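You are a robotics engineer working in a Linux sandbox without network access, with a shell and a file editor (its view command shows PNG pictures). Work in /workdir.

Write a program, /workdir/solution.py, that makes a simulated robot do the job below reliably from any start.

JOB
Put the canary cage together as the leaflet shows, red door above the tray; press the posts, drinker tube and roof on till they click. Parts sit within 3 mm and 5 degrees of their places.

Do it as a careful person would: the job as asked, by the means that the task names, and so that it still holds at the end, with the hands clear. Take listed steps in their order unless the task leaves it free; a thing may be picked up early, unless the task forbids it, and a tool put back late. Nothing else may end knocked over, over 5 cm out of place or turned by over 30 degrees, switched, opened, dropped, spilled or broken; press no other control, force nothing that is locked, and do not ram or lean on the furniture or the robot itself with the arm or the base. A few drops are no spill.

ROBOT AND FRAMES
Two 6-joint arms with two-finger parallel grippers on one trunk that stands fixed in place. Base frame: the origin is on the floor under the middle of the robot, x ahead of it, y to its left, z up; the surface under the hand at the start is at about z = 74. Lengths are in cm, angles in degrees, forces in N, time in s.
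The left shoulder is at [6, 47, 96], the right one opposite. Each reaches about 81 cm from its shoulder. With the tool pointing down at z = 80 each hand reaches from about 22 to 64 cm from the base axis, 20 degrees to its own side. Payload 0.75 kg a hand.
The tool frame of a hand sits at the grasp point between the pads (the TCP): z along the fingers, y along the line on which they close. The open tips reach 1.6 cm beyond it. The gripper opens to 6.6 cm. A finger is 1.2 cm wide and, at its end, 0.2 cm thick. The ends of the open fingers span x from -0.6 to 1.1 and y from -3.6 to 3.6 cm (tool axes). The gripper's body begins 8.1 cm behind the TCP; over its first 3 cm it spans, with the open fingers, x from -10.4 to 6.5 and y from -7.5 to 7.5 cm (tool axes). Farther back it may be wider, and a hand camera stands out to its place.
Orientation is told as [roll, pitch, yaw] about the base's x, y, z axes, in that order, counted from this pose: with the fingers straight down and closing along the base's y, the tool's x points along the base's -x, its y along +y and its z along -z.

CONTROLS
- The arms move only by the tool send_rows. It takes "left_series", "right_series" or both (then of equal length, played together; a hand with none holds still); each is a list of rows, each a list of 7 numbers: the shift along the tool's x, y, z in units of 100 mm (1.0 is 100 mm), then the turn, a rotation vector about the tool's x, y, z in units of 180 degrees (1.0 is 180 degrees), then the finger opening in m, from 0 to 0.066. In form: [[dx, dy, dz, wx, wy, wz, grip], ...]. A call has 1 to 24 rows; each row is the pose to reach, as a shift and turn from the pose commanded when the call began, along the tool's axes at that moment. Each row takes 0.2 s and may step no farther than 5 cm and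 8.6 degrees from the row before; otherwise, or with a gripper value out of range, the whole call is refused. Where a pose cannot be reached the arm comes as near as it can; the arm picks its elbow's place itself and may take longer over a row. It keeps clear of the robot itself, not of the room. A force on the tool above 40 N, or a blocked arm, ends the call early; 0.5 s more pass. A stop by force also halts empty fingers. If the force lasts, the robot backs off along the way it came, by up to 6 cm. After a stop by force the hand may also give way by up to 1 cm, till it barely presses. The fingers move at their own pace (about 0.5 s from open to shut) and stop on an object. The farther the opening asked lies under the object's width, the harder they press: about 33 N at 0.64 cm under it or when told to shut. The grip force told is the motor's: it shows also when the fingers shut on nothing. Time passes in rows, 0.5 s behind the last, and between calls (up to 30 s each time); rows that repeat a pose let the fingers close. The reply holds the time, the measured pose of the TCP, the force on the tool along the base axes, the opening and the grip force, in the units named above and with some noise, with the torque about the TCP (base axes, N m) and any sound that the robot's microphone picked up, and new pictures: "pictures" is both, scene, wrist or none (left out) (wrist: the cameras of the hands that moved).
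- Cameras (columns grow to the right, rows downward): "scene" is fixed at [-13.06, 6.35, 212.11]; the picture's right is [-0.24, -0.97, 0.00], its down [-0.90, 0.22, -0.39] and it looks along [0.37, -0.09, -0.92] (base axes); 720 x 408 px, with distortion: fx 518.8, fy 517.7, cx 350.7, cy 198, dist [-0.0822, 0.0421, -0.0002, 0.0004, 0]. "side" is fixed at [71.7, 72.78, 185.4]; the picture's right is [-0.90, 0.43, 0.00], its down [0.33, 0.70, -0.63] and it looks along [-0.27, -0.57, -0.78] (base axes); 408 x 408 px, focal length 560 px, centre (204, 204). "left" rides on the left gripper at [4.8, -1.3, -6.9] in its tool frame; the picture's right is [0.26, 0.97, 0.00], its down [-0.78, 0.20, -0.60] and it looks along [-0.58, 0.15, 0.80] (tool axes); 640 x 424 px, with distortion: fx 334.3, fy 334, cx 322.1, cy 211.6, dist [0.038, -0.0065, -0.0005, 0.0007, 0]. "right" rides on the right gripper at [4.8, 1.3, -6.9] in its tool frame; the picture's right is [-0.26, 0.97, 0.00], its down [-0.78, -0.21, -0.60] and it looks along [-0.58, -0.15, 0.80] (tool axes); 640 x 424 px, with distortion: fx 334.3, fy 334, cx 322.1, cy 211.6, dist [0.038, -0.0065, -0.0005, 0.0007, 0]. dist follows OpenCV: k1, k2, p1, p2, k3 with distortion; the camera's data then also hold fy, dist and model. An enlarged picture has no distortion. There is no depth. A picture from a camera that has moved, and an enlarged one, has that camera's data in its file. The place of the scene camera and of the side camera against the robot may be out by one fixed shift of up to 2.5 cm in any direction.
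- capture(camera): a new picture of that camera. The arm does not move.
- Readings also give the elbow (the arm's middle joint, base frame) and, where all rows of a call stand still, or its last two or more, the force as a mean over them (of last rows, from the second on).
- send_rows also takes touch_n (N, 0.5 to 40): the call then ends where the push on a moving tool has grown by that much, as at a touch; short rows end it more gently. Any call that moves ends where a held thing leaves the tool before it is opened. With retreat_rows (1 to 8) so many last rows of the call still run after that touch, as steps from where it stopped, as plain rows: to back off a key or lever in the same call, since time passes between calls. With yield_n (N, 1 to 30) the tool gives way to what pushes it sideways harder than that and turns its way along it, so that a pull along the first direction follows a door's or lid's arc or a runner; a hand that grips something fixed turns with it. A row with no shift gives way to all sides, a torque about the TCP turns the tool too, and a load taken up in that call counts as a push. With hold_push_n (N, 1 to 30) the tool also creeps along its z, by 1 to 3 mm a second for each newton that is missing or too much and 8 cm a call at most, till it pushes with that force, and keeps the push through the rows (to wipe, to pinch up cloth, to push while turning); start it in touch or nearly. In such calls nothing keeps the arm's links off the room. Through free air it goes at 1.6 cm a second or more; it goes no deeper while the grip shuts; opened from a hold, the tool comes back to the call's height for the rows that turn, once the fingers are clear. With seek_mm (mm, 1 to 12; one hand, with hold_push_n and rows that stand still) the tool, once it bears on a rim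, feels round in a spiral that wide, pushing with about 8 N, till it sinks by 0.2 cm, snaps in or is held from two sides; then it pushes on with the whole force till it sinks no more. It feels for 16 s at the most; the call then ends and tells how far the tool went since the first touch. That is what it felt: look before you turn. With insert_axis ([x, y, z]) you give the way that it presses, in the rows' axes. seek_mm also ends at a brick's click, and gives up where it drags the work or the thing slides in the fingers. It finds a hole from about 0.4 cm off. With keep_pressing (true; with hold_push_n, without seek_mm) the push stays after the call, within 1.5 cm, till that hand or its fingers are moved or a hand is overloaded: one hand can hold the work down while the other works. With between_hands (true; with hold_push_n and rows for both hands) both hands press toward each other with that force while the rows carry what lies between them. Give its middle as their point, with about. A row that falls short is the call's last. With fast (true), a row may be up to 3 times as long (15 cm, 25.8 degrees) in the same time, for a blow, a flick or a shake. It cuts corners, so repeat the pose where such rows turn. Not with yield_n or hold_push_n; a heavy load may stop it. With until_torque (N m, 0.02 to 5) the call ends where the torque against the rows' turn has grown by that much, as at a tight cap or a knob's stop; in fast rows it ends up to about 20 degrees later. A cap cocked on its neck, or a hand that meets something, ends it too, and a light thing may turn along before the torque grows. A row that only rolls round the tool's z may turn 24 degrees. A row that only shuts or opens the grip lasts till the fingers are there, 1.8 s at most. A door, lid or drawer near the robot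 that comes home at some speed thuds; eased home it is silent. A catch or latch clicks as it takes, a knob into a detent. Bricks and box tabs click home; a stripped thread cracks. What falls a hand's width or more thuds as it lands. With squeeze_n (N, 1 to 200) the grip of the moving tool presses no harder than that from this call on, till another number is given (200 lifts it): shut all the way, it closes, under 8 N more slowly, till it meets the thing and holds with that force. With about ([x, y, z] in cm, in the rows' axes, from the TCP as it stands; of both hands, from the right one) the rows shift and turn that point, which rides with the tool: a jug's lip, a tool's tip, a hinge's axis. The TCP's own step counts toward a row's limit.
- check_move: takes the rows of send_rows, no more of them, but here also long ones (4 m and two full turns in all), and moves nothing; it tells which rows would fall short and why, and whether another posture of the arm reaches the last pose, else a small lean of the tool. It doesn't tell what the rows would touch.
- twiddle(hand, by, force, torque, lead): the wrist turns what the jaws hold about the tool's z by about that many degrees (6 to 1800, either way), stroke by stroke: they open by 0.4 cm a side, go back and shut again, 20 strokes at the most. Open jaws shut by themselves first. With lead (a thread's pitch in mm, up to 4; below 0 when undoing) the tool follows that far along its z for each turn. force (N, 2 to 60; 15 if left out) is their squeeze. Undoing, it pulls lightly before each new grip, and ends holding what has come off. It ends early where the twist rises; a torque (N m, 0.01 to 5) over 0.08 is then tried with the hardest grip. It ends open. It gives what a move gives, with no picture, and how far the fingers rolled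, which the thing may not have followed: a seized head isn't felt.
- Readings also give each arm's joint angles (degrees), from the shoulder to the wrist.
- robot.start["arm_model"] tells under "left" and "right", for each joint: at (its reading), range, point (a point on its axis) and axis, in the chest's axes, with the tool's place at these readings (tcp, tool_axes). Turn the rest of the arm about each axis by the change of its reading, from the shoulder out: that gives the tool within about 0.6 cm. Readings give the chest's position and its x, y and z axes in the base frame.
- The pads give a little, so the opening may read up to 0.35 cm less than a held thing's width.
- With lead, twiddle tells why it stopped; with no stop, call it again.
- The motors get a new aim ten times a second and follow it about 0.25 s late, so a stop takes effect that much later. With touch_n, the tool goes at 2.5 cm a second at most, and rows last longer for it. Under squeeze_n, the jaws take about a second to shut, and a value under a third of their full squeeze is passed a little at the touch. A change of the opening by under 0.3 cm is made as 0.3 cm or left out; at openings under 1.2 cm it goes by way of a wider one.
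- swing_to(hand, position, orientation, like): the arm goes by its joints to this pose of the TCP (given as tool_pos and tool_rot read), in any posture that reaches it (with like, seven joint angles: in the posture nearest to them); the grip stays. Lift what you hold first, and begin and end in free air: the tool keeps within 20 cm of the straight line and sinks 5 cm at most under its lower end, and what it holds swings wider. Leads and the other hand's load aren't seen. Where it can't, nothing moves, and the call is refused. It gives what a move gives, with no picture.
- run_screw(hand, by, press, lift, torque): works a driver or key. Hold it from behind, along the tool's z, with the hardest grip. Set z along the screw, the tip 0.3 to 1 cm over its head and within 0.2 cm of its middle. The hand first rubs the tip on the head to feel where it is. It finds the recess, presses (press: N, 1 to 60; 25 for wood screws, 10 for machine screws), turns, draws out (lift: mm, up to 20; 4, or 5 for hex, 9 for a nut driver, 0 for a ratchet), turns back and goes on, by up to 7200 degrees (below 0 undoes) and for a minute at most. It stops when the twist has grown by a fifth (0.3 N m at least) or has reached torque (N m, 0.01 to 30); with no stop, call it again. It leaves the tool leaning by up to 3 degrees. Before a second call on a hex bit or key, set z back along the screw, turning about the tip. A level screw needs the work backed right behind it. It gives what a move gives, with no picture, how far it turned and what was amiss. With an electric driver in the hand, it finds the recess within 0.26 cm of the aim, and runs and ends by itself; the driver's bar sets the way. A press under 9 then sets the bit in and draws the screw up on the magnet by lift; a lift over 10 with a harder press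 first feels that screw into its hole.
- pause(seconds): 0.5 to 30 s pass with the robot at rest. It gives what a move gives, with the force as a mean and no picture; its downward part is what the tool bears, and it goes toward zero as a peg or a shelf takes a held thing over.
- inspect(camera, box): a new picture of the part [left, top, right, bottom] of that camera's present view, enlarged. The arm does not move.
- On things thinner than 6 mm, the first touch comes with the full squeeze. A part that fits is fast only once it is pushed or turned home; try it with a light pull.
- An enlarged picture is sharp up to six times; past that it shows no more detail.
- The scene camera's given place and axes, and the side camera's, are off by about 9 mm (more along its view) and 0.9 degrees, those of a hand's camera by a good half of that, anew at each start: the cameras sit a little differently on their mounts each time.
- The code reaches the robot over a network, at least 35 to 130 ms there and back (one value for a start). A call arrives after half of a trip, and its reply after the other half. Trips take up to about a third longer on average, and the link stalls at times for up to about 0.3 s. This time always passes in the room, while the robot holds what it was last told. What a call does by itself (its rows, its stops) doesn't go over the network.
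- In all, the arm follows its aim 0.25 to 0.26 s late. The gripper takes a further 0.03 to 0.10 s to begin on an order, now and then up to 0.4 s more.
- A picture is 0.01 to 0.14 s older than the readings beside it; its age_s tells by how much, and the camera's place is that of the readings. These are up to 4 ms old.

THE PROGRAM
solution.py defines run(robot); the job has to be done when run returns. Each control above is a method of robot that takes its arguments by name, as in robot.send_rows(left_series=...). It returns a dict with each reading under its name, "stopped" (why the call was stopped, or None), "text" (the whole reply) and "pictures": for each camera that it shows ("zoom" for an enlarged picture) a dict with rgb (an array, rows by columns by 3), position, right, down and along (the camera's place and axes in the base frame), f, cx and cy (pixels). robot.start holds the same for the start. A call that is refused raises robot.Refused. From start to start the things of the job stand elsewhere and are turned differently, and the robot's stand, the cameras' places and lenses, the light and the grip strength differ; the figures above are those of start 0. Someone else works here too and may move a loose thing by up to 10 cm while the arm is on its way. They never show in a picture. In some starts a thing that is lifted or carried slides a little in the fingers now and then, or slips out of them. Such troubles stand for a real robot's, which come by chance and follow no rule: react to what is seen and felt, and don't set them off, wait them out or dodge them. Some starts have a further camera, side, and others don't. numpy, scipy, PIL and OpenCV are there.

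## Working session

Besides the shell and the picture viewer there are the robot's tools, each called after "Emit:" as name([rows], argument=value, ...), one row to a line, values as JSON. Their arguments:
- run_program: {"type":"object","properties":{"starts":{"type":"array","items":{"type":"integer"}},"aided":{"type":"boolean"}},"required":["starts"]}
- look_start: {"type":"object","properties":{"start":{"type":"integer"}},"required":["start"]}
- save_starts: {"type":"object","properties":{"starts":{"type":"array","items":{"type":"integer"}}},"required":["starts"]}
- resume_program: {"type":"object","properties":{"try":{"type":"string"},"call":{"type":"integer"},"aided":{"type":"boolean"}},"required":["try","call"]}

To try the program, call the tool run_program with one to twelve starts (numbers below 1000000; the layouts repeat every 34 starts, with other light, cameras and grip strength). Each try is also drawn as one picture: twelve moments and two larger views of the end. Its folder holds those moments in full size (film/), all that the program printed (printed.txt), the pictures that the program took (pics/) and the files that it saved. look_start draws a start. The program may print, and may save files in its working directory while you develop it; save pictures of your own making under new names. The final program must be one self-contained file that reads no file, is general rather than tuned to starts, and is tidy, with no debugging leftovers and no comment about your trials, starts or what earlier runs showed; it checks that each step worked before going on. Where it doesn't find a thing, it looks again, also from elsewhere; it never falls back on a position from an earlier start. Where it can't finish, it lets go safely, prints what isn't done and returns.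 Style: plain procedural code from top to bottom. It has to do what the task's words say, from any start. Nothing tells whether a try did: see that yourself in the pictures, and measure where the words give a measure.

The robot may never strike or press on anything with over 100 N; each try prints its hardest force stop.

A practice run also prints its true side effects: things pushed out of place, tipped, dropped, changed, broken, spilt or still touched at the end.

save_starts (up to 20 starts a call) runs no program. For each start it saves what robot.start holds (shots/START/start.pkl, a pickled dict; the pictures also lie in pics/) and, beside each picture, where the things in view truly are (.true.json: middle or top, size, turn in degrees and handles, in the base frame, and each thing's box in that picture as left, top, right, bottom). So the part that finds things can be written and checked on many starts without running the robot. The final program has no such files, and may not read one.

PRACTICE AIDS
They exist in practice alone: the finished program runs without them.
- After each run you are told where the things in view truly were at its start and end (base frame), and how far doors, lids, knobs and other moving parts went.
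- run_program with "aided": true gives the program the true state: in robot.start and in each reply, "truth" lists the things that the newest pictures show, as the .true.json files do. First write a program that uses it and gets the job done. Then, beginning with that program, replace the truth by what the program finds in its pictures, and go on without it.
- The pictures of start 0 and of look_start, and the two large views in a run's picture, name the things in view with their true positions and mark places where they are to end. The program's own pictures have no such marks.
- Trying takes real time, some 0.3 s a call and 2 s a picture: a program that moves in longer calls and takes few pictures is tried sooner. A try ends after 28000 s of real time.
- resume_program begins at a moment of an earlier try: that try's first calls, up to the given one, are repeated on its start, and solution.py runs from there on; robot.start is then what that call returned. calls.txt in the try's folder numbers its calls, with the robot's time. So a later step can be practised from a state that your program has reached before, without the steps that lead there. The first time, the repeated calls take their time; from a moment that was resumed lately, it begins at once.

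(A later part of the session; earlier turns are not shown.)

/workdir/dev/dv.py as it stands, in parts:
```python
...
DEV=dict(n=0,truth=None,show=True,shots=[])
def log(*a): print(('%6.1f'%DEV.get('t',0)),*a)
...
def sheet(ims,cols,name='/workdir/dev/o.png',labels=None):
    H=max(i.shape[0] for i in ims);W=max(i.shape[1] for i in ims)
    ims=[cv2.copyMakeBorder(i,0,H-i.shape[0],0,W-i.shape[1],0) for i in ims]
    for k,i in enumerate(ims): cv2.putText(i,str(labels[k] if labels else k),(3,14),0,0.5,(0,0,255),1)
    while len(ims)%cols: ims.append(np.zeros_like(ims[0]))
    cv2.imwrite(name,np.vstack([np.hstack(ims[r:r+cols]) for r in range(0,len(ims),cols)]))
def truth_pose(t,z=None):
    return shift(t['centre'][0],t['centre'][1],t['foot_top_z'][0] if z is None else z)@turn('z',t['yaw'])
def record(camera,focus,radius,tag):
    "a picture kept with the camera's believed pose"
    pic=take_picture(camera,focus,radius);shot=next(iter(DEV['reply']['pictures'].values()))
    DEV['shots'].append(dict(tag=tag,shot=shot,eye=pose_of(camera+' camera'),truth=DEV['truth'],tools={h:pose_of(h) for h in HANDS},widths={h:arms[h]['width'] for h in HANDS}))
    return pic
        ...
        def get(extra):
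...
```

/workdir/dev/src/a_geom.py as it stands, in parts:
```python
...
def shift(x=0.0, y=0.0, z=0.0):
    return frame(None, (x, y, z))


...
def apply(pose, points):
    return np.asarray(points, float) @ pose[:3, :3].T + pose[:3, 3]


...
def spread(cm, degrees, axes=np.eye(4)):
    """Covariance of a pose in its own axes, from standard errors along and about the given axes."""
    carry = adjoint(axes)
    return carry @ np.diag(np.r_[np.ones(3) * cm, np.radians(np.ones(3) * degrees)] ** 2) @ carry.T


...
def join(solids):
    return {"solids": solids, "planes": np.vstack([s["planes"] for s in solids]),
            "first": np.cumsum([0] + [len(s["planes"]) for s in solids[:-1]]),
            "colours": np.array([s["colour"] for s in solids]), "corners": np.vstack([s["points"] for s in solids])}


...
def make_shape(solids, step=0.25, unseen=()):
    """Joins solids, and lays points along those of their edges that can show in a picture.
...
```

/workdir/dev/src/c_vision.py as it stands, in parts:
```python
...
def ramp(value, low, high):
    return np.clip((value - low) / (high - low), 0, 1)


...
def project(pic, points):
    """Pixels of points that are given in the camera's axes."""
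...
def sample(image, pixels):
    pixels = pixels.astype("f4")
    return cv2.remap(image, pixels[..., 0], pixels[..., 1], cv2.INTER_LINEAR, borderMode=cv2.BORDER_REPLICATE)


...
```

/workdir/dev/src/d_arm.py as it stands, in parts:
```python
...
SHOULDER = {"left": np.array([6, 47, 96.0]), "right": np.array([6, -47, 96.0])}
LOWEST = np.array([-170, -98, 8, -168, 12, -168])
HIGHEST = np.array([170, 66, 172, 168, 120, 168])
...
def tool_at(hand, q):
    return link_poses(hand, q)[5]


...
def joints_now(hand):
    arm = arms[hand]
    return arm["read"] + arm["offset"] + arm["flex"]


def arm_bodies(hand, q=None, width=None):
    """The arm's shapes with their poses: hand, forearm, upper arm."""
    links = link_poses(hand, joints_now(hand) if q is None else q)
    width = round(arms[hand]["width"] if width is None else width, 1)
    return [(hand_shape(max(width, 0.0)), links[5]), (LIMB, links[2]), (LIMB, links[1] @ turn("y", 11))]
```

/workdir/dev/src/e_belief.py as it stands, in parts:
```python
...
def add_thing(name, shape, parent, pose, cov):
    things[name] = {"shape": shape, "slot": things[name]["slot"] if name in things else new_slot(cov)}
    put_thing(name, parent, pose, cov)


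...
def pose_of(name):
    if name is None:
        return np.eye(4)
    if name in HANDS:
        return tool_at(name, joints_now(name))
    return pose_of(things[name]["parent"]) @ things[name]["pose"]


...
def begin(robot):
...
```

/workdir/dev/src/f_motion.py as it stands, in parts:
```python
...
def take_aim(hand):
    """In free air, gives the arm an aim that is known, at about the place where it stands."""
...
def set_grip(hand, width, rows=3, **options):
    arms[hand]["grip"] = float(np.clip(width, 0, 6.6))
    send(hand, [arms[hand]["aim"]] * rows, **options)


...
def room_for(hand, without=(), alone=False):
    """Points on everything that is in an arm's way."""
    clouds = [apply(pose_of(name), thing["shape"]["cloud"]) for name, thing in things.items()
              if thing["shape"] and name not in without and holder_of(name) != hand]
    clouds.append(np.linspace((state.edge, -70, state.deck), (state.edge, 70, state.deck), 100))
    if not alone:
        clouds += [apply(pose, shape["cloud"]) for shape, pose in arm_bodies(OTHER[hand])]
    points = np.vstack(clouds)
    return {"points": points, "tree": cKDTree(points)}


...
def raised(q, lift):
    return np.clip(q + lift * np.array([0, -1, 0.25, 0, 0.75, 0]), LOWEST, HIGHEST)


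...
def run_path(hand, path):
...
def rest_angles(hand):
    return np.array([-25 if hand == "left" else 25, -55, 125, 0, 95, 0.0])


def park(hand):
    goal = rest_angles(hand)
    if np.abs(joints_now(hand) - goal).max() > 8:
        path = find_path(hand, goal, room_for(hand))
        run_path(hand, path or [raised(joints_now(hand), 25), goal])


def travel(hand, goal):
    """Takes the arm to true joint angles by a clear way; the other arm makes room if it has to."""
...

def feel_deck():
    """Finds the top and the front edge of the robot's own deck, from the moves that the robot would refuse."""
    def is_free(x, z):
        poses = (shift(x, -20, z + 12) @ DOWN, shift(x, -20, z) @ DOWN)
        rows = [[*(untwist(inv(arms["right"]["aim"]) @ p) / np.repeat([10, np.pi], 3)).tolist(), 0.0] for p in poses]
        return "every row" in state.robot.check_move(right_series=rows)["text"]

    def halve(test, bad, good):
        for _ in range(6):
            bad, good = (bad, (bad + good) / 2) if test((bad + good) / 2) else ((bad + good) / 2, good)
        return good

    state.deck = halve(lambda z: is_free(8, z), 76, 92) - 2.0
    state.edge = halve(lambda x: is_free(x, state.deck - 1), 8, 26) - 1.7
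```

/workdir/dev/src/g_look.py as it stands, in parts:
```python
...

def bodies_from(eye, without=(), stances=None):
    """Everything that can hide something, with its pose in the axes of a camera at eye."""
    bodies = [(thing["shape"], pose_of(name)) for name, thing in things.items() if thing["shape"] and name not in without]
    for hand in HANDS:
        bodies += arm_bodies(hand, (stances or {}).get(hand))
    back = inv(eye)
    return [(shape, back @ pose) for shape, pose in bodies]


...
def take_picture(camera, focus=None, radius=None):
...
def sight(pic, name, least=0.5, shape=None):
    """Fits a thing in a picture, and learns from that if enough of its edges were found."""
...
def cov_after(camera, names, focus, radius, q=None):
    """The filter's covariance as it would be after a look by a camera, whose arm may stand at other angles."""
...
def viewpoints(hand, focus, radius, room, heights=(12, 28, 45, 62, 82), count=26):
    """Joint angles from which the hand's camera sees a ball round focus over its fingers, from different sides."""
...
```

View /workdir/dev/o.png

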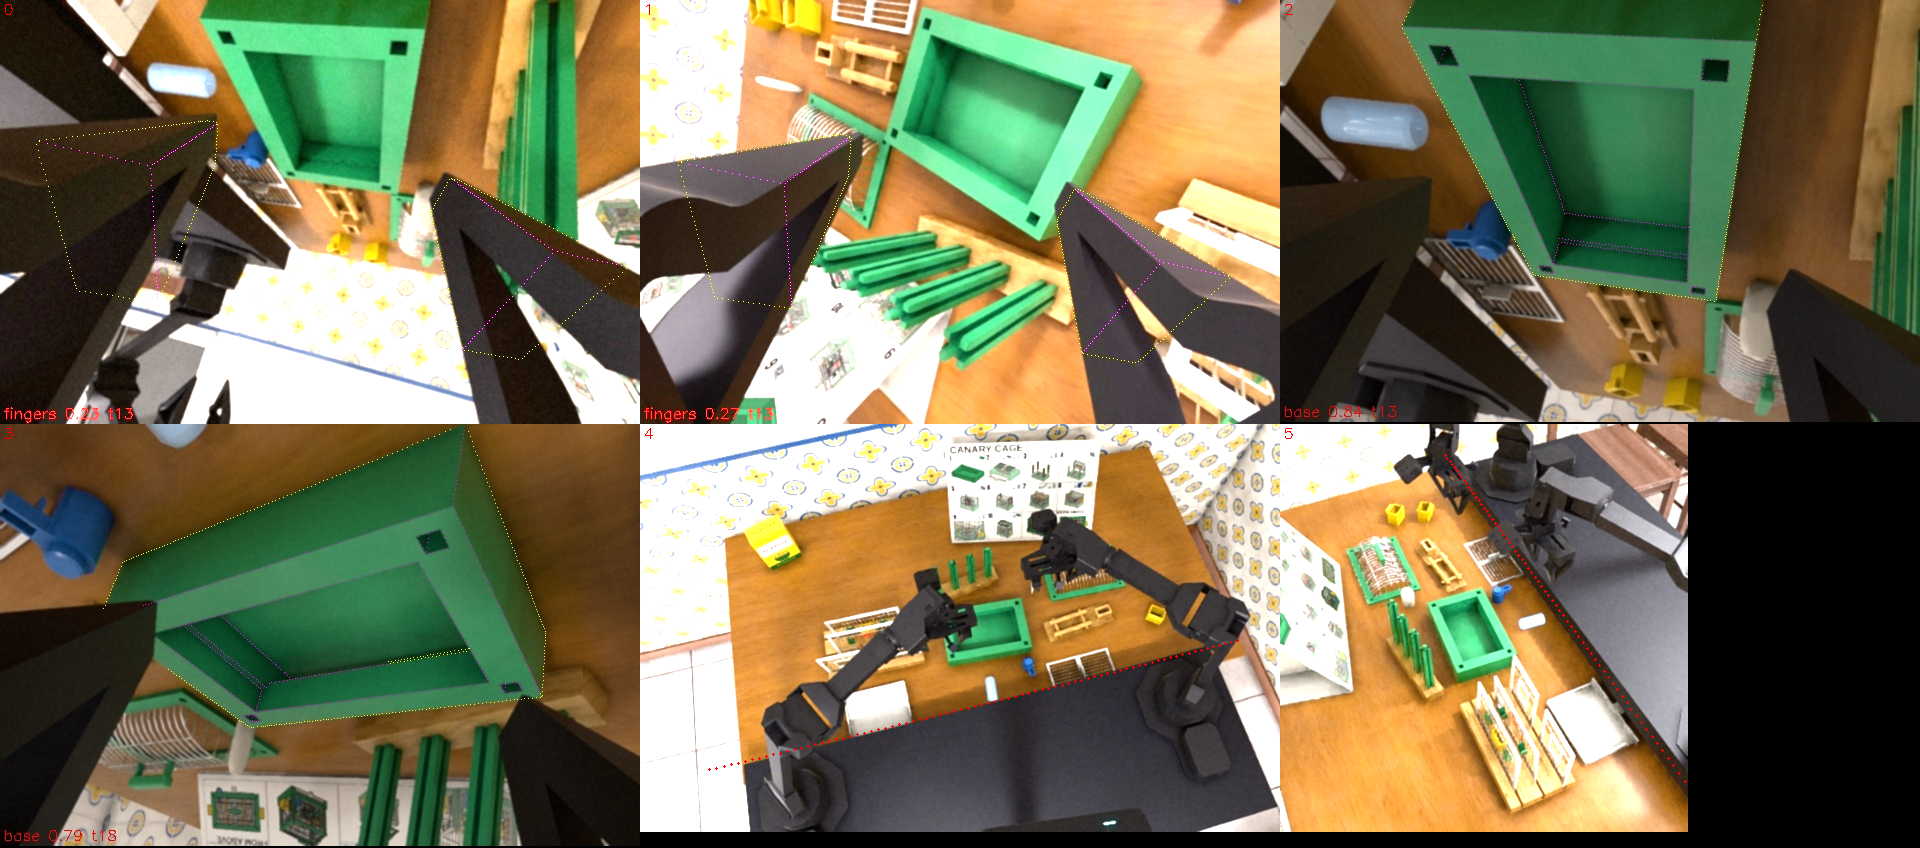

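```bash
cd /workdir; python3 - <<'E'
s=open('dev/src/f_motion.py').read()
s=s[:s.index('\n\ndef feel_deck')]
s=s.replace('np.linspace((state.edge, -70, state.deck), (state.edge, 70, state.deck), 100)','np.linspace((DECK_EDGE, -70, DECK), (DECK_EDGE, 70, DECK), 100)')
s=s.replace('state.edge','DECK_EDGE').replace('state.deck','DECK')
open('dev/src/f_motion.py','w').write(s)
s=open('dev/src/d_arm.py').read()
s=s.replace('LOWEST =','DECK, DECK_EDGE = 83.2, 17.6\nDECK_SHAPE = join([box((-20, DECK_EDGE), (-62, 62), (DECK - 2.5, DECK), BLACK)])\nLOWEST =')
open('dev/src/d_arm.py','w').write(s)
s=open('dev/src/g_look.py').read()
s=s.replace('''    for hand in HANDS:
        bodies += arm_bodies(hand, (stances or {}).get(hand))
''','''    bodies += [(DECK_SHAPE, np.eye(4)), *arm_bodies("left"), *arm_bodies("right")]
''').replace(', stances=None','')
open('dev/src/g_look.py','w').write(s)
E
cat > dev/exp.py <<'E'
"aided set-up for experiments"
from dv import *
def T(name,k=0): return [t for t in DEV['truth0'] if t['name']==name][k]
def aided_begin(robot,n=4):
    sys.stdout=open('out.txt','w',buffering=1)
    begin(robot);DEV['truth0']=robot.start['truth']
    for k,t in enumerate(DEV['truth0']):
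        sx,sy,sz=t['size']
        if t['name']=='cage base': add_thing('base',BASE,None,truth_pose(t),spread((.05,.05,.01),(.05,.05,.5)))
        else: add_thing(t['name']+str(k),make_shape([box((-sx/2,sx/2),(-sy/2,sy/2),(0,sz),WOOD)]),None,truth_pose(t),spread(.1,1))
    P=[truth_pose(t) for t in DEV['truth0'] if t['name']=='corner post']
    add_thing('corner post16',things['corner post15']['shape'],None,P[2]@inv(P[1])@P[2],spread(.1,1))
    for h in HANDS: take_aim(h);run_path(h,[raised(joints_now(h),15),rest_angles(h)])
    b=apply(pose_of('base'),(0,0,3))
    sight(take_picture('scene',b,16),'base')
    for h in HANDS:
        V=viewpoints(h,b,12,room_for(h),heights=(35,55,75),count=99)
        for k in range(n):
            sc=[np.trace(cov_after(h,['base'],b,12,q)[arms[h]['offset slot'],arms[h]['offset slot']])*(1+.05*c) for c,q in V]
            c,q=V.pop(int(np.argmin(sc)));travel(h,q);sight(take_picture(h,b,13),'base')
        log(h,arms[h]['offset'],things[h+' camera']['pose'][:3,3])
        if DEV.get('fingers'):
            for g in(3.5,1.2,6.6): set_grip(h,g,5);record(h,None,None,'fingers')
        park(h)
def tour(tag,p,r,n=5,heights=(8,22,40,65,85)):
    V=[(h,q) for h in HANDS for c,q in viewpoints(h,p,r,room_for(h,alone=True),heights=heights,count=99)]
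    dirs=[];D=[]
    for h,q in V:
        eye=tool_at(h,q)@things[h+' camera']['pose'];d=eye[:3,3]-p;D.append(d/norm(d))
    if not V: log('no view',tag);return
    D=np.array(D);ch=[int(np.argmin(D[:,2]))]
    while len(ch)<min(n,len(V)): ch.append(int(np.argmin((D@D[ch].T).max(1))))
    for k in sorted(ch,key=lambda k:(V[k][0],V[k][1][5])):
        h,q=V[k]
        if norm(pose_of(OTHER[h])[:3,3]-p)<40: park(OTHER[h])
        try: travel(h,q)
        except Trouble as e: log(e);continue
        record(h,p,r,tag)
def save(): pickle.dump(DEV['shots'],open('shots.pkl','wb'))
E
cat > solution.py <<'E'
import sys; sys.path.insert(0,'/workdir/dev')
from exp import *
def run(robot):
    DEV['fingers']=1
    aided_begin(robot)
    pic=record('scene',None,None,'scene');eye=pose_of('scene camera')
    X,Y=np.meshgrid(np.arange(15,72,.5),np.arange(-72,50,.5));P=np.stack([X,Y,X*0+75.3],-1);px=project(pic,apply(inv(eye),P))
    m=cv2.GaussianBlur(sample(pic['tints'][PALE],px)*(1-sample(pic['tints'][BLUE],px))*ramp(sample(pic['rgb'][...,2]-pic['rgb'][...,0],px),10,30),(0,0),3);tube=P.reshape(-1,3)[m.argmax()]
    g=sample(pic['tints'][GREEN],px)*(Y<-15)
    for n in things:
        if n=='base' or 'post' in n: g*=norm(P[...,:2]-pose_of(n)[:2,3],axis=2)>(14 if n=='base' else 8)
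    m=cv2.GaussianBlur(g,(0,0),14);roof=P.reshape(-1,3)[m.argmax()];log(tube,roof)
    add_thing('roof',make_shape([box((-10,10),(-14,14),(0,7),GREEN)]),None,shift(roof[0],roof[1],74),spread(.1,1))
    add_thing('tube',make_shape([box((-4,4),(-4,4),(0,7),GREEN)]),None,shift(tube[0],tube[1],74),spread(.1,1))
    c=lambda n,k=0:np.array(T(n,k)['centre'],float)
    try:
        tour('tray',c('dirt tray'),10);tour('rack',(c('door panel')+c('end panel',0)/2+c('end panel',1)/2)/2,13,6)
        tour('door',c('door panel'),8,3);tour('clip',c('clip panel'),7,3)
        tour('foot',c('drinker foot'),3.3,6);tour('tube',tube,4.5,5)
        tour('posts',c('corner post',1)+[0,-2.5,-2],12,4);tour('pin',c('corner post',1)+[0,0,7.5],2,4)
        tour('cuttle',c('cuttlebone'),4.3);tour('roof',roof+[0,0,1],11);tour('perch',(c('perch',0)+c('perch',1))/2+[0,-2,0],9)
        tour('grille',c('floor grille'),8);tour('feeder',c('seed feeder'),3.5,6)
        tour('hole',apply(pose_of('base'),(10,6,4.5)),2,3,heights=(55,70,85))
    finally: save()
E
```

```text
(no output)
```

Emit:
run_program(starts=[24,7,0], aided=true)

```text
start 24: the program ran to its end; ended at 552 s after 219 calls; force stops 0; side effects: none; picture: runs/013_start24/film.png
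truly, at the start (base frame, cm): cage base middle [39.6, -5.4, 76.3], turned -93.0 degrees; dirt tray middle [29.0, 29.5, 75.0], turned -92.0 degrees; floor grille middle [29.8, -40.8, 75.1], turned -90.0 degrees; door panel middle [58.6, 27.0, 81.5], turned -113.0 degrees; clip panel middle [61.4, 25.8, 81.5], turned 67.0 degrees; end panel middle [56.1, 35.9, 81.5], turned -113.0 degrees; end panel middle [50.5, 22.6, 81.5], turned -113.0 degrees; perch middle [37.8, -31.5, 75.8], turned 1.0 degrees; perch middle [41.4, -31.5, 75.8], turned 1.0 degrees; cuttlebone middle [50.8, -16.4, 77.5], turned -86.0 degrees; seed feeder middle [36.2, -58.5, 76.0], turned -127.0 degrees; seed feeder middle [27.3, -55.7, 76.0], turned -156.0 degrees; drinker foot middle [31.4, 12.9, 76.1], turned -70.0 degrees; corner post middle [54.1, 8.0, 83.0], turned -78.0 degrees; corner post middle [55.2, 3.1, 83.0], turned -78.0 degrees; corner post middle [56.3, -1.8, 83.0], turned -78.0 degrees
truly, at the end (base frame, cm): cage base middle [39.6, -5.4, 76.3], turned -93.0 degrees; dirt tray middle [29.0, 29.5, 75.0], turned -92.0 degrees; floor grille middle [29.8, -40.8, 75.1], turned -90.0 degrees; door panel middle [58.6, 27.0, 81.5], turned -113.0 degrees; clip panel middle [61.4, 25.8, 81.5], turned 67.0 degrees; end panel middle [56.1, 35.9, 81.5], turned -113.0 degrees; end panel middle [50.5, 22.6, 81.5], turned -113.0 degrees; perch middle [37.8, -31.5, 75.8], turned 1.0 degrees; perch middle [41.4, -31.5, 75.8], turned 1.0 degrees; cuttlebone middle [50.8, -16.4, 77.5], turned -86.0 degrees; seed feeder middle [36.2, -58.5, 76.0], turned -127.0 degrees; seed feeder middle [27.3, -55.7, 76.0], turned -156.0 degrees; drinker foot middle [31.4, 12.9, 76.1], turned -70.0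 degrees; corner post middle [54.1, 8.0, 83.0], turned -78.0 degrees; corner post middle [55.2, 3.1, 83.0], turned -78.0 degrees; corner post middle [56.3, -1.8, 83.0], turned -78.0 degrees

start 7: the program ran to its end; ended at 536 s after 216 calls; force stops 0; side effects: none; picture: runs/013_start7/film.png
truly, at the start (base frame, cm): cage base middle [45.7, -2.2, 76.3], turned -96.0 degrees; dirt tray middle [35.5, 33.8, 75.0], turned -91.0 degrees; floor grille middle [34.2, -28.1, 75.1], turned -90.0 degrees; door panel middle [54.1, 28.8, 81.5], turned -93.0 degrees; clip panel middle [57.1, 28.6, 81.5], turned 87.0 degrees; end panel middle [48.7, 36.3, 81.5], turned -93.0 degrees; end panel middle [47.9, 21.9, 81.5], turned -93.0 degrees; perch middle [42.4, -23.7, 75.8], turned 1.0 degrees; perch middle [46.0, -23.7, 75.8], turned 1.0 degrees; cuttlebone middle [51.3, -44.0, 77.5], turned 83.0 degrees; seed feeder middle [40.0, -42.8, 76.0], turned -166.0 degrees; seed feeder middle [40.5, -55.6, 76.0], turned 35.0 degrees; drinker foot middle [31.8, 13.9, 76.1], turned -106.0 degrees; corner post middle [58.9, 10.1, 83.0], turned -82.0 degrees; corner post middle [59.6, 5.2, 83.0], turned -82.0 degrees; corner post middle [60.3, 0.2, 83.0], turned -82.0 degrees
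truly, at the end (base frame, cm): cage base middle [45.7, -2.2, 76.3], turned -96.0 degrees; dirt tray middle [35.5, 33.8, 75.0], turned -91.0 degrees; floor grille middle [34.2, -28.1, 75.1], turned -90.0 degrees; door panel middle [54.1, 28.8, 81.5], turned -93.0 degrees; clip panel middle [57.1, 28.6, 81.5], turned 87.0 degrees; end panel middle [48.7, 36.3, 81.5], turned -93.0 degrees; end panel middle [47.9, 21.9, 81.5], turned -93.0 degrees; perch middle [42.4, -23.7, 75.8], turned 1.0 degrees; perch middle [46.0, -23.7, 75.8], turned 1.0 degrees; cuttlebone middle [51.3, -44.0, 77.5], turned 83.0 degrees; seed feeder middle [40.0, -42.8, 76.0], turned -166.0 degrees; seed feeder middle [40.5, -55.6, 76.0], turned 35.0 degrees; drinker foot middle [33.8, 19.6, 76.1], turned -105.0 degrees; corner post middle [58.9, 10.1, 83.0], turned -82.0 degrees; corner post middle [59.6, 5.2, 83.0], turned -82.0 degrees; corner post middle [60.3, 0.2, 83.0], turned -82.0 degrees

start 0: the program ran to its end; ended at 538 s after 220 calls; force stops 0; side effects: none; picture: runs/013_start0/film.png
truly, at the start (base frame, cm): cage base middle [38.9, -5.4, 76.3], turned 86.0 degrees; dirt tray middle [23.8, 27.4, 75.0], turned -90.0 degrees; floor grille middle [21.3, -28.2, 75.1], turned -90.0 degrees; door panel middle [43.3, 25.3, 81.5], turned -91.0 degrees; clip panel middle [46.4, 25.2, 81.5], turned 89.0 degrees; end panel middle [37.8, 32.6, 81.5], turned -91.0 degrees; end panel middle [37.4, 18.2, 81.5], turned -91.0 degrees; perch middle [33.9, -29.2, 75.8], turned 5.0 degrees; perch middle [37.5, -28.9, 75.8], turned 5.0 degrees; cuttlebone middle [48.9, -22.0, 77.5], turned -25.0 degrees; seed feeder middle [40.3, -56.2, 76.0], turned -137.0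 degrees; seed feeder middle [31.6, -53.0, 76.0], turned 52.0 degrees; drinker foot middle [25.9, -14.4, 76.1], turned 95.0 degrees; corner post middle [53.7, 4.4, 83.0], turned -82.0 degrees; corner post middle [54.4, -0.6, 83.0], turned -82.0 degrees; corner post middle [55.1, -5.5, 83.0], turned -82.0 degrees
truly, at the end (base frame, cm): cage base middle [38.9, -5.4, 76.3], turned 86.0 degrees; dirt tray middle [23.8, 27.4, 75.0], turned -90.0 degrees; floor grille middle [21.3, -28.2, 75.1], turned -90.0 degrees; door panel middle [43.3, 25.3, 81.5], turned -91.0 degrees; clip panel middle [46.4, 25.2, 81.5], turned 89.0 degrees; end panel middle [37.8, 32.6, 81.5], turned -91.0 degrees; end panel middle [37.4, 18.2, 81.5], turned -91.0 degrees; perch middle [33.9, -29.2, 75.8], turned 5.0 degrees; perch middle [37.5, -28.9, 75.8], turned 5.0 degrees; cuttlebone middle [48.9, -22.0, 77.5], turned -25.0 degrees; seed feeder middle [40.3, -56.2, 76.0], turned -137.0 degrees; seed feeder middle [31.6, -53.0, 76.0], turned 52.0 degrees; drinker foot middle [25.4, -8.1, 76.1], turned 88.0 degrees; corner post middle [53.7, 4.4, 83.0], turned -82.0 degrees; corner post middle [54.4, -0.6, 83.0], turned -82.0 degrees; corner post middle [55.1, -5.5, 83.0], turned -82.0 degrees
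```

```bash
cd /workdir; cat > dev/vw.py <<'E'
import sys; sys.path.insert(0,'/workdir/dev')
from dv import *
def load(spec):
    "run:tag[,run:tag]"
    out=[]
    for s in spec.split(','):
        run,tag=s.split(':')[:2]
        L=[e for e in pickle.load(open(glob.glob(f'/workdir/runs/{run}*/shots.pkl')[0],'rb')) if e['tag']==tag]
        if s.count(':')>1: L=[L[int(k)] for k in s.split(':')[2].split('.')]
        out+=L
    return out
def upright(im,eye):
    u=eye[2,:2];a=np.degrees(np.arctan2(u[0],-u[1]));k=int(np.round(a/90))%4
    return np.ascontiguousarray(np.rot90(im,k))
def sq(im,n=424):
    h,w=im.shape[:2];return im[(h-n)//2:(h+n)//2,(w-n)//2:(w+n)//2] if min(h,w)>=n else cv2.resize(sq(im,min(h,w)),(n,n))
if __name__=='__main__':
    L=load(sys.argv[1]);cols=int(sys.argv[2])
    ims=[upright(e['shot']['rgb'][:,:,::-1],e['eye']) for e in L]
    ims=[np.clip(255*(i/255.)**0.75,0,255).astype('u1') for i in ims]
    if len(sys.argv)>3: ims=[sq(i) for i in ims]
    sheet(ims,cols)
E
python3 dev/vw.py 013_start24:foot,013_start24:feeder,013_start24:tube:0.1.2.3 4 s
```

```text
(no output)
```

View /workdir/dev/o.png

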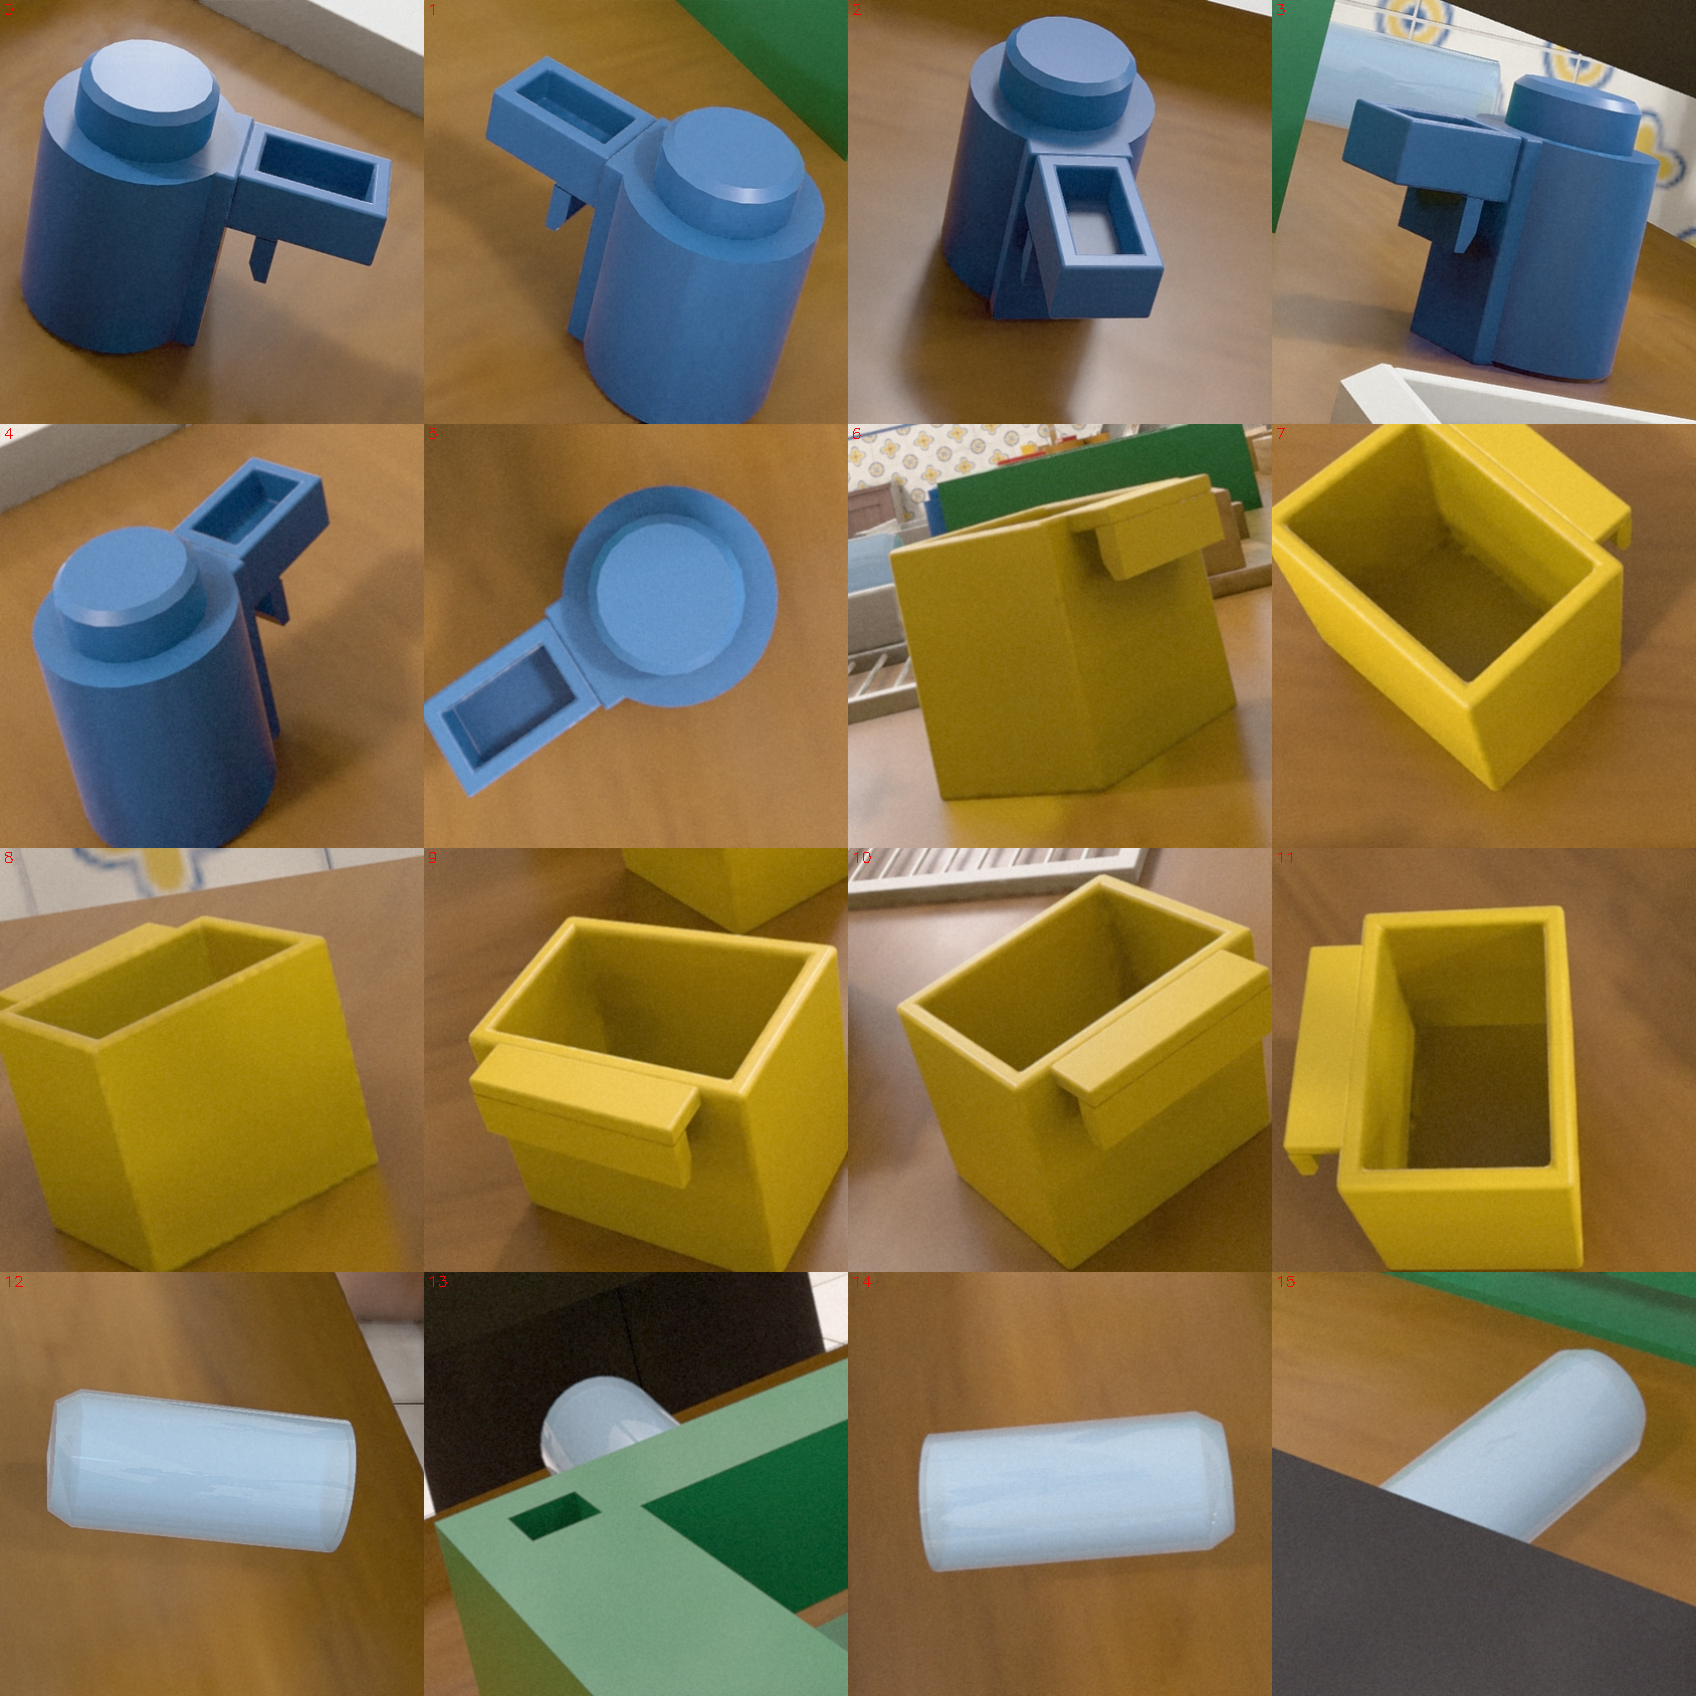

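```bash
cd /workdir; python3 dev/vw.py 013_start0:pin,013_start0:cuttle:0.1.2.3,013_start0:door,013_start0:clip,013_start7:hole:0.1 4 s
```

```text
(no output)
```

View /workdir/dev/o.png

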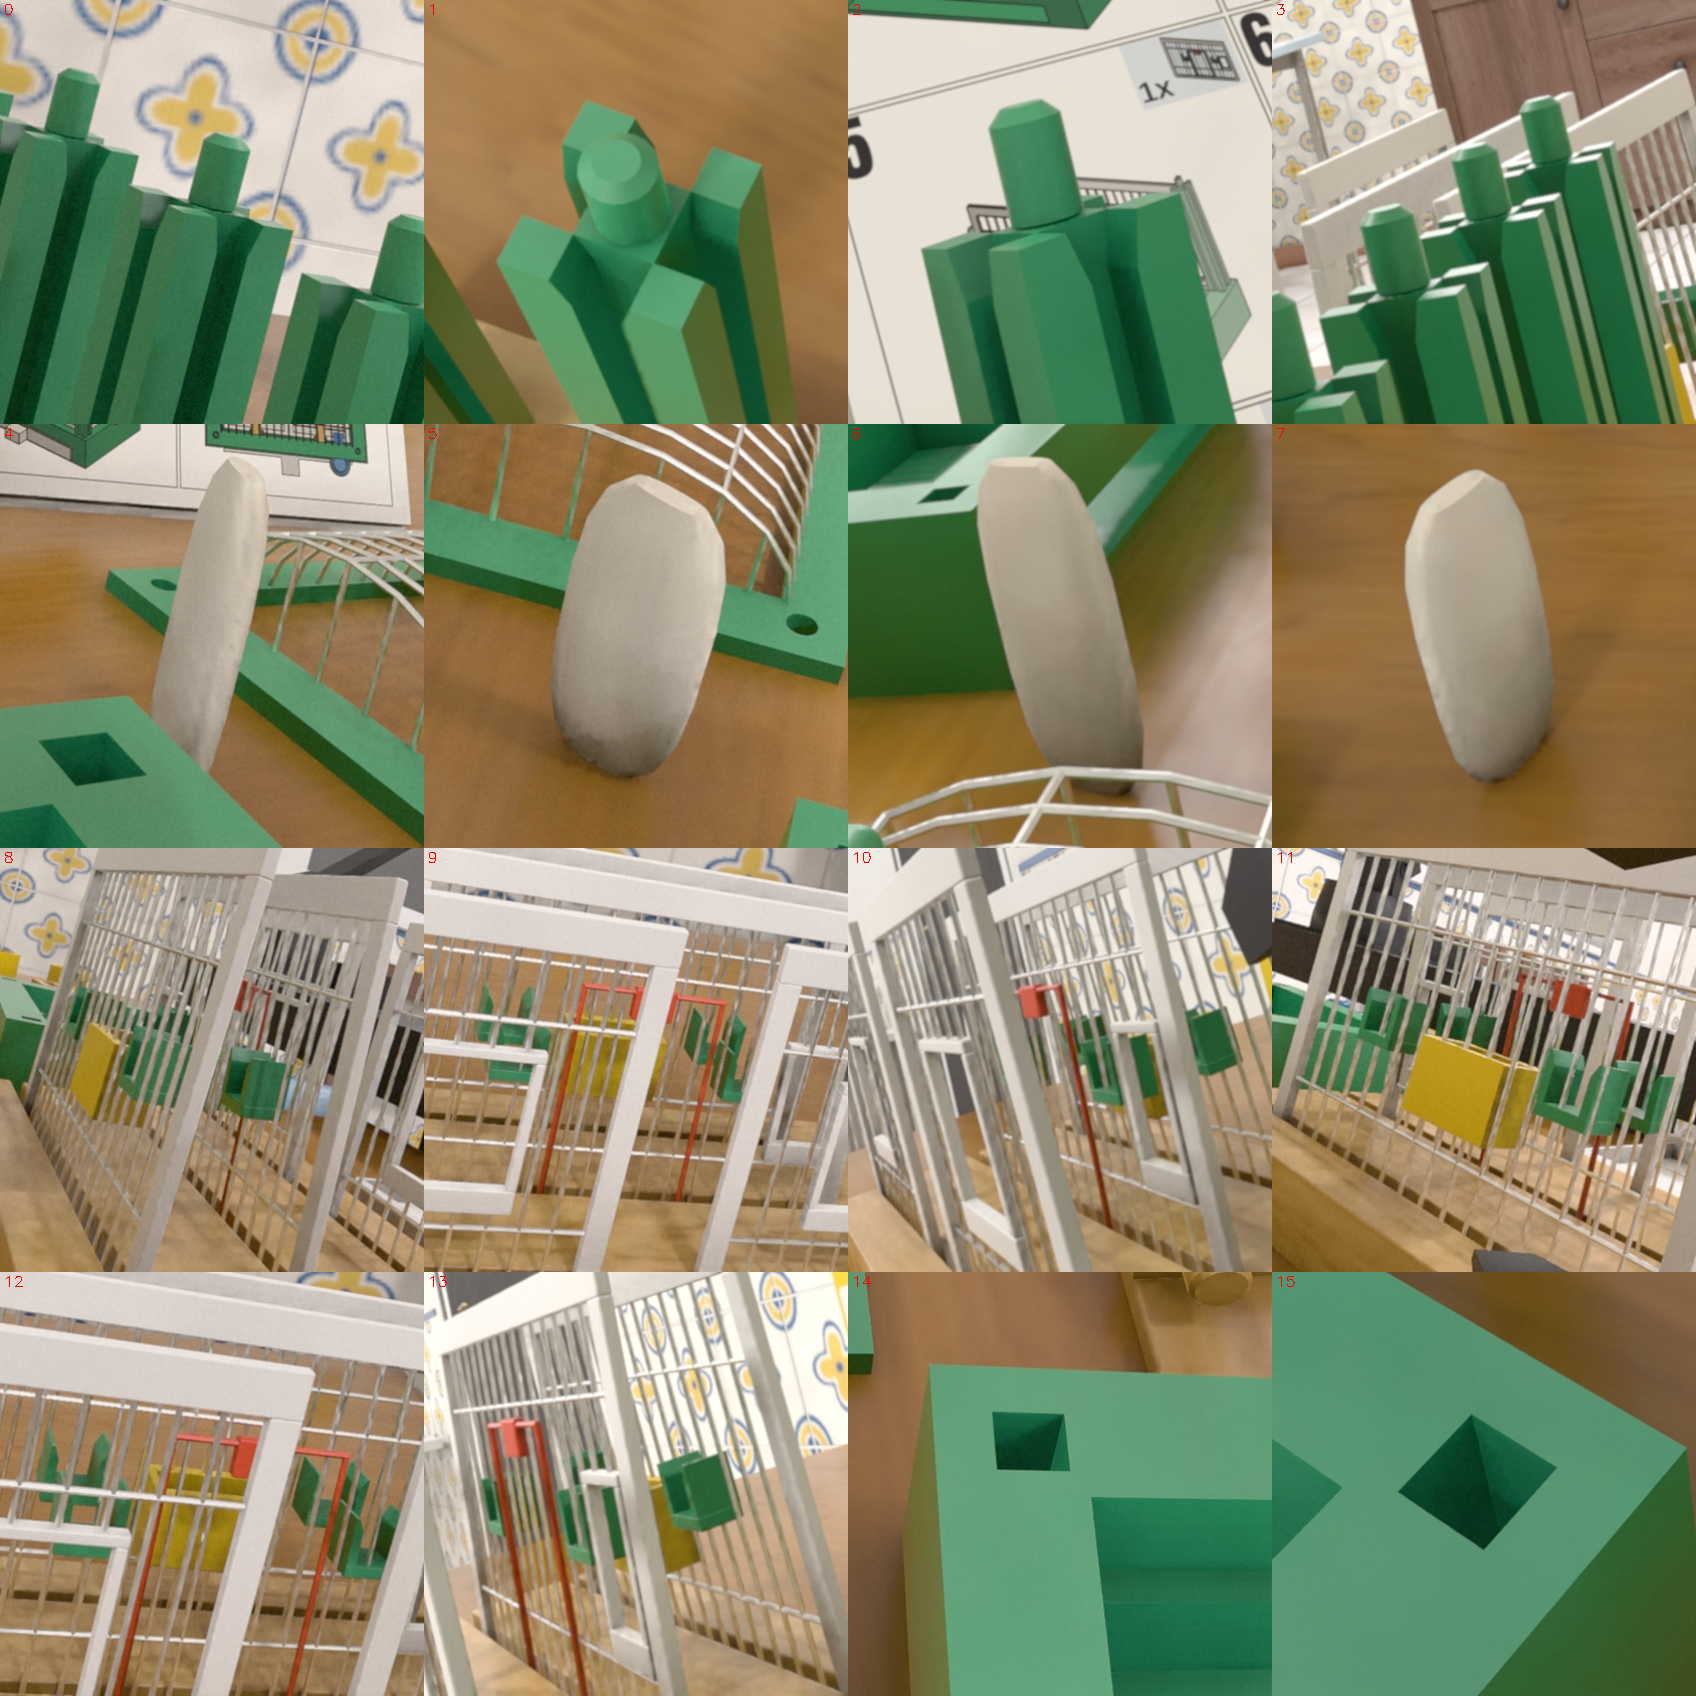

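```bash
cd /workdir; python3 dev/vw.py 013_start0:rack:0.2.4,013_start0:posts:0.1.3,013_start24:roof:0.2.4,013_start24:perch:0.2.4,013_start7:tray:0.2.4,013_start7:grille:0.3 4 s
```

```text
Traceback (most recent call last):
  File "/workdir/dev/vw.py", line 18, in <module>
    L=load(sys.argv[1]);cols=int(sys.argv[2])
  File "/workdir/dev/vw.py", line 9, in load
    if s.count(':')>1: L=[L[int(k)] for k in s.split(':')[2].split('.')]
                          ~^^^^^^^^
IndexError: list index out of range
```

View /workdir/dev/o.png

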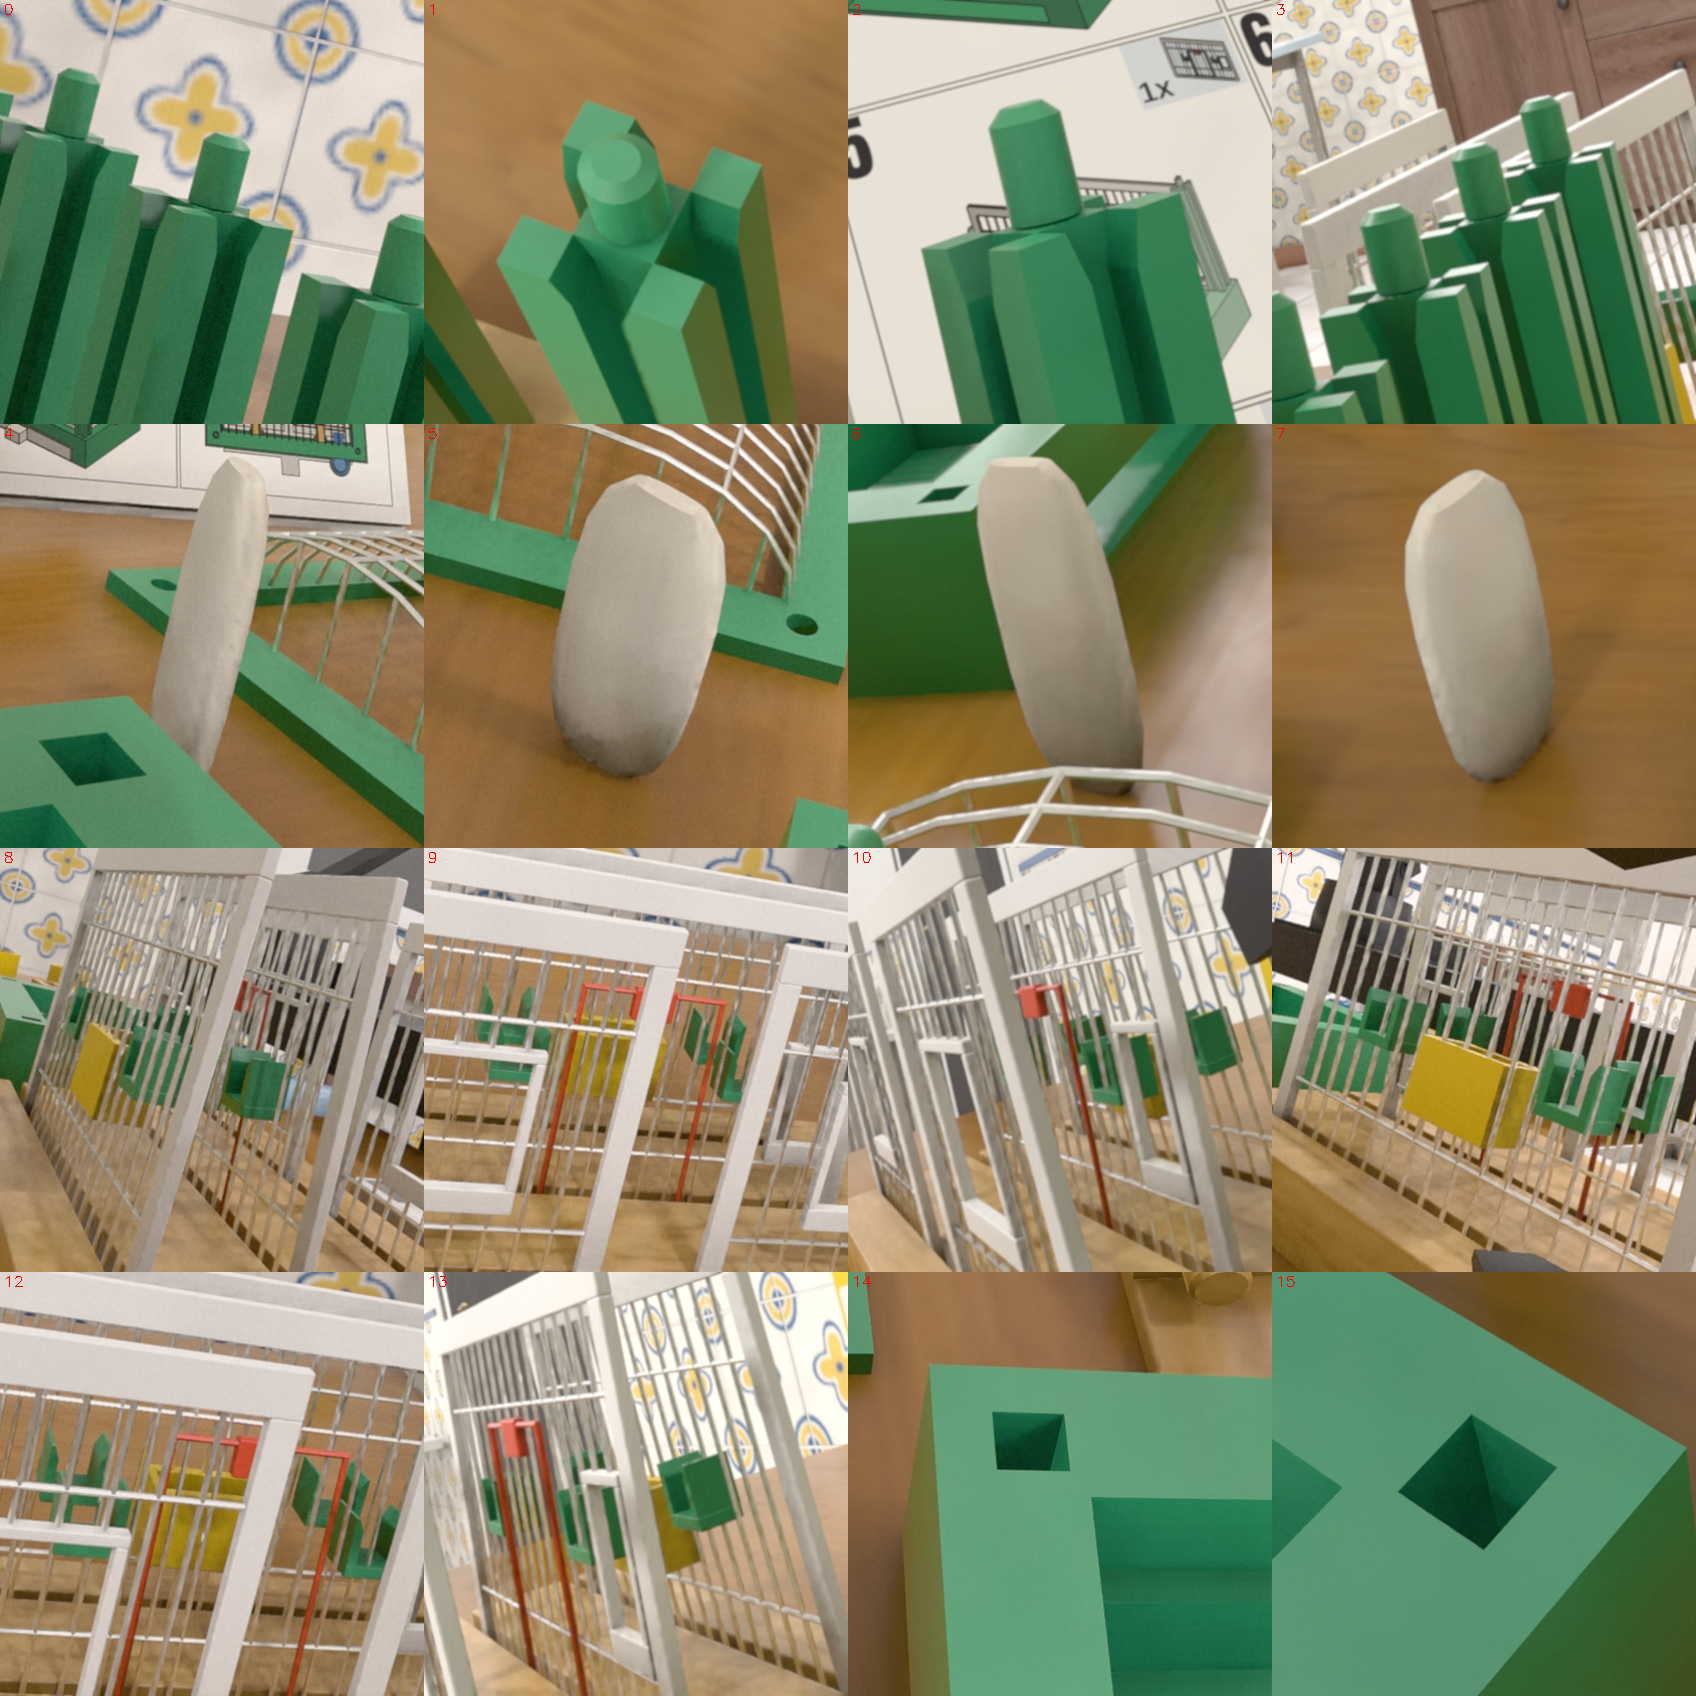

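```bash
cd /workdir; sed -i "s/L=\[L\[int(k)\] for k/L=[L[int(k)%len(L)] for k/" dev/vw.py; python3 dev/vw.py 013_start0:rack:0.2.4,013_start0:posts:0.1.3,013_start24:roof:0.2.4,013_start24:perch:0.2.4,013_start7:tray:0.2,013_start7:grille:0.3 4 s && echo ok
```

```text
ok
```

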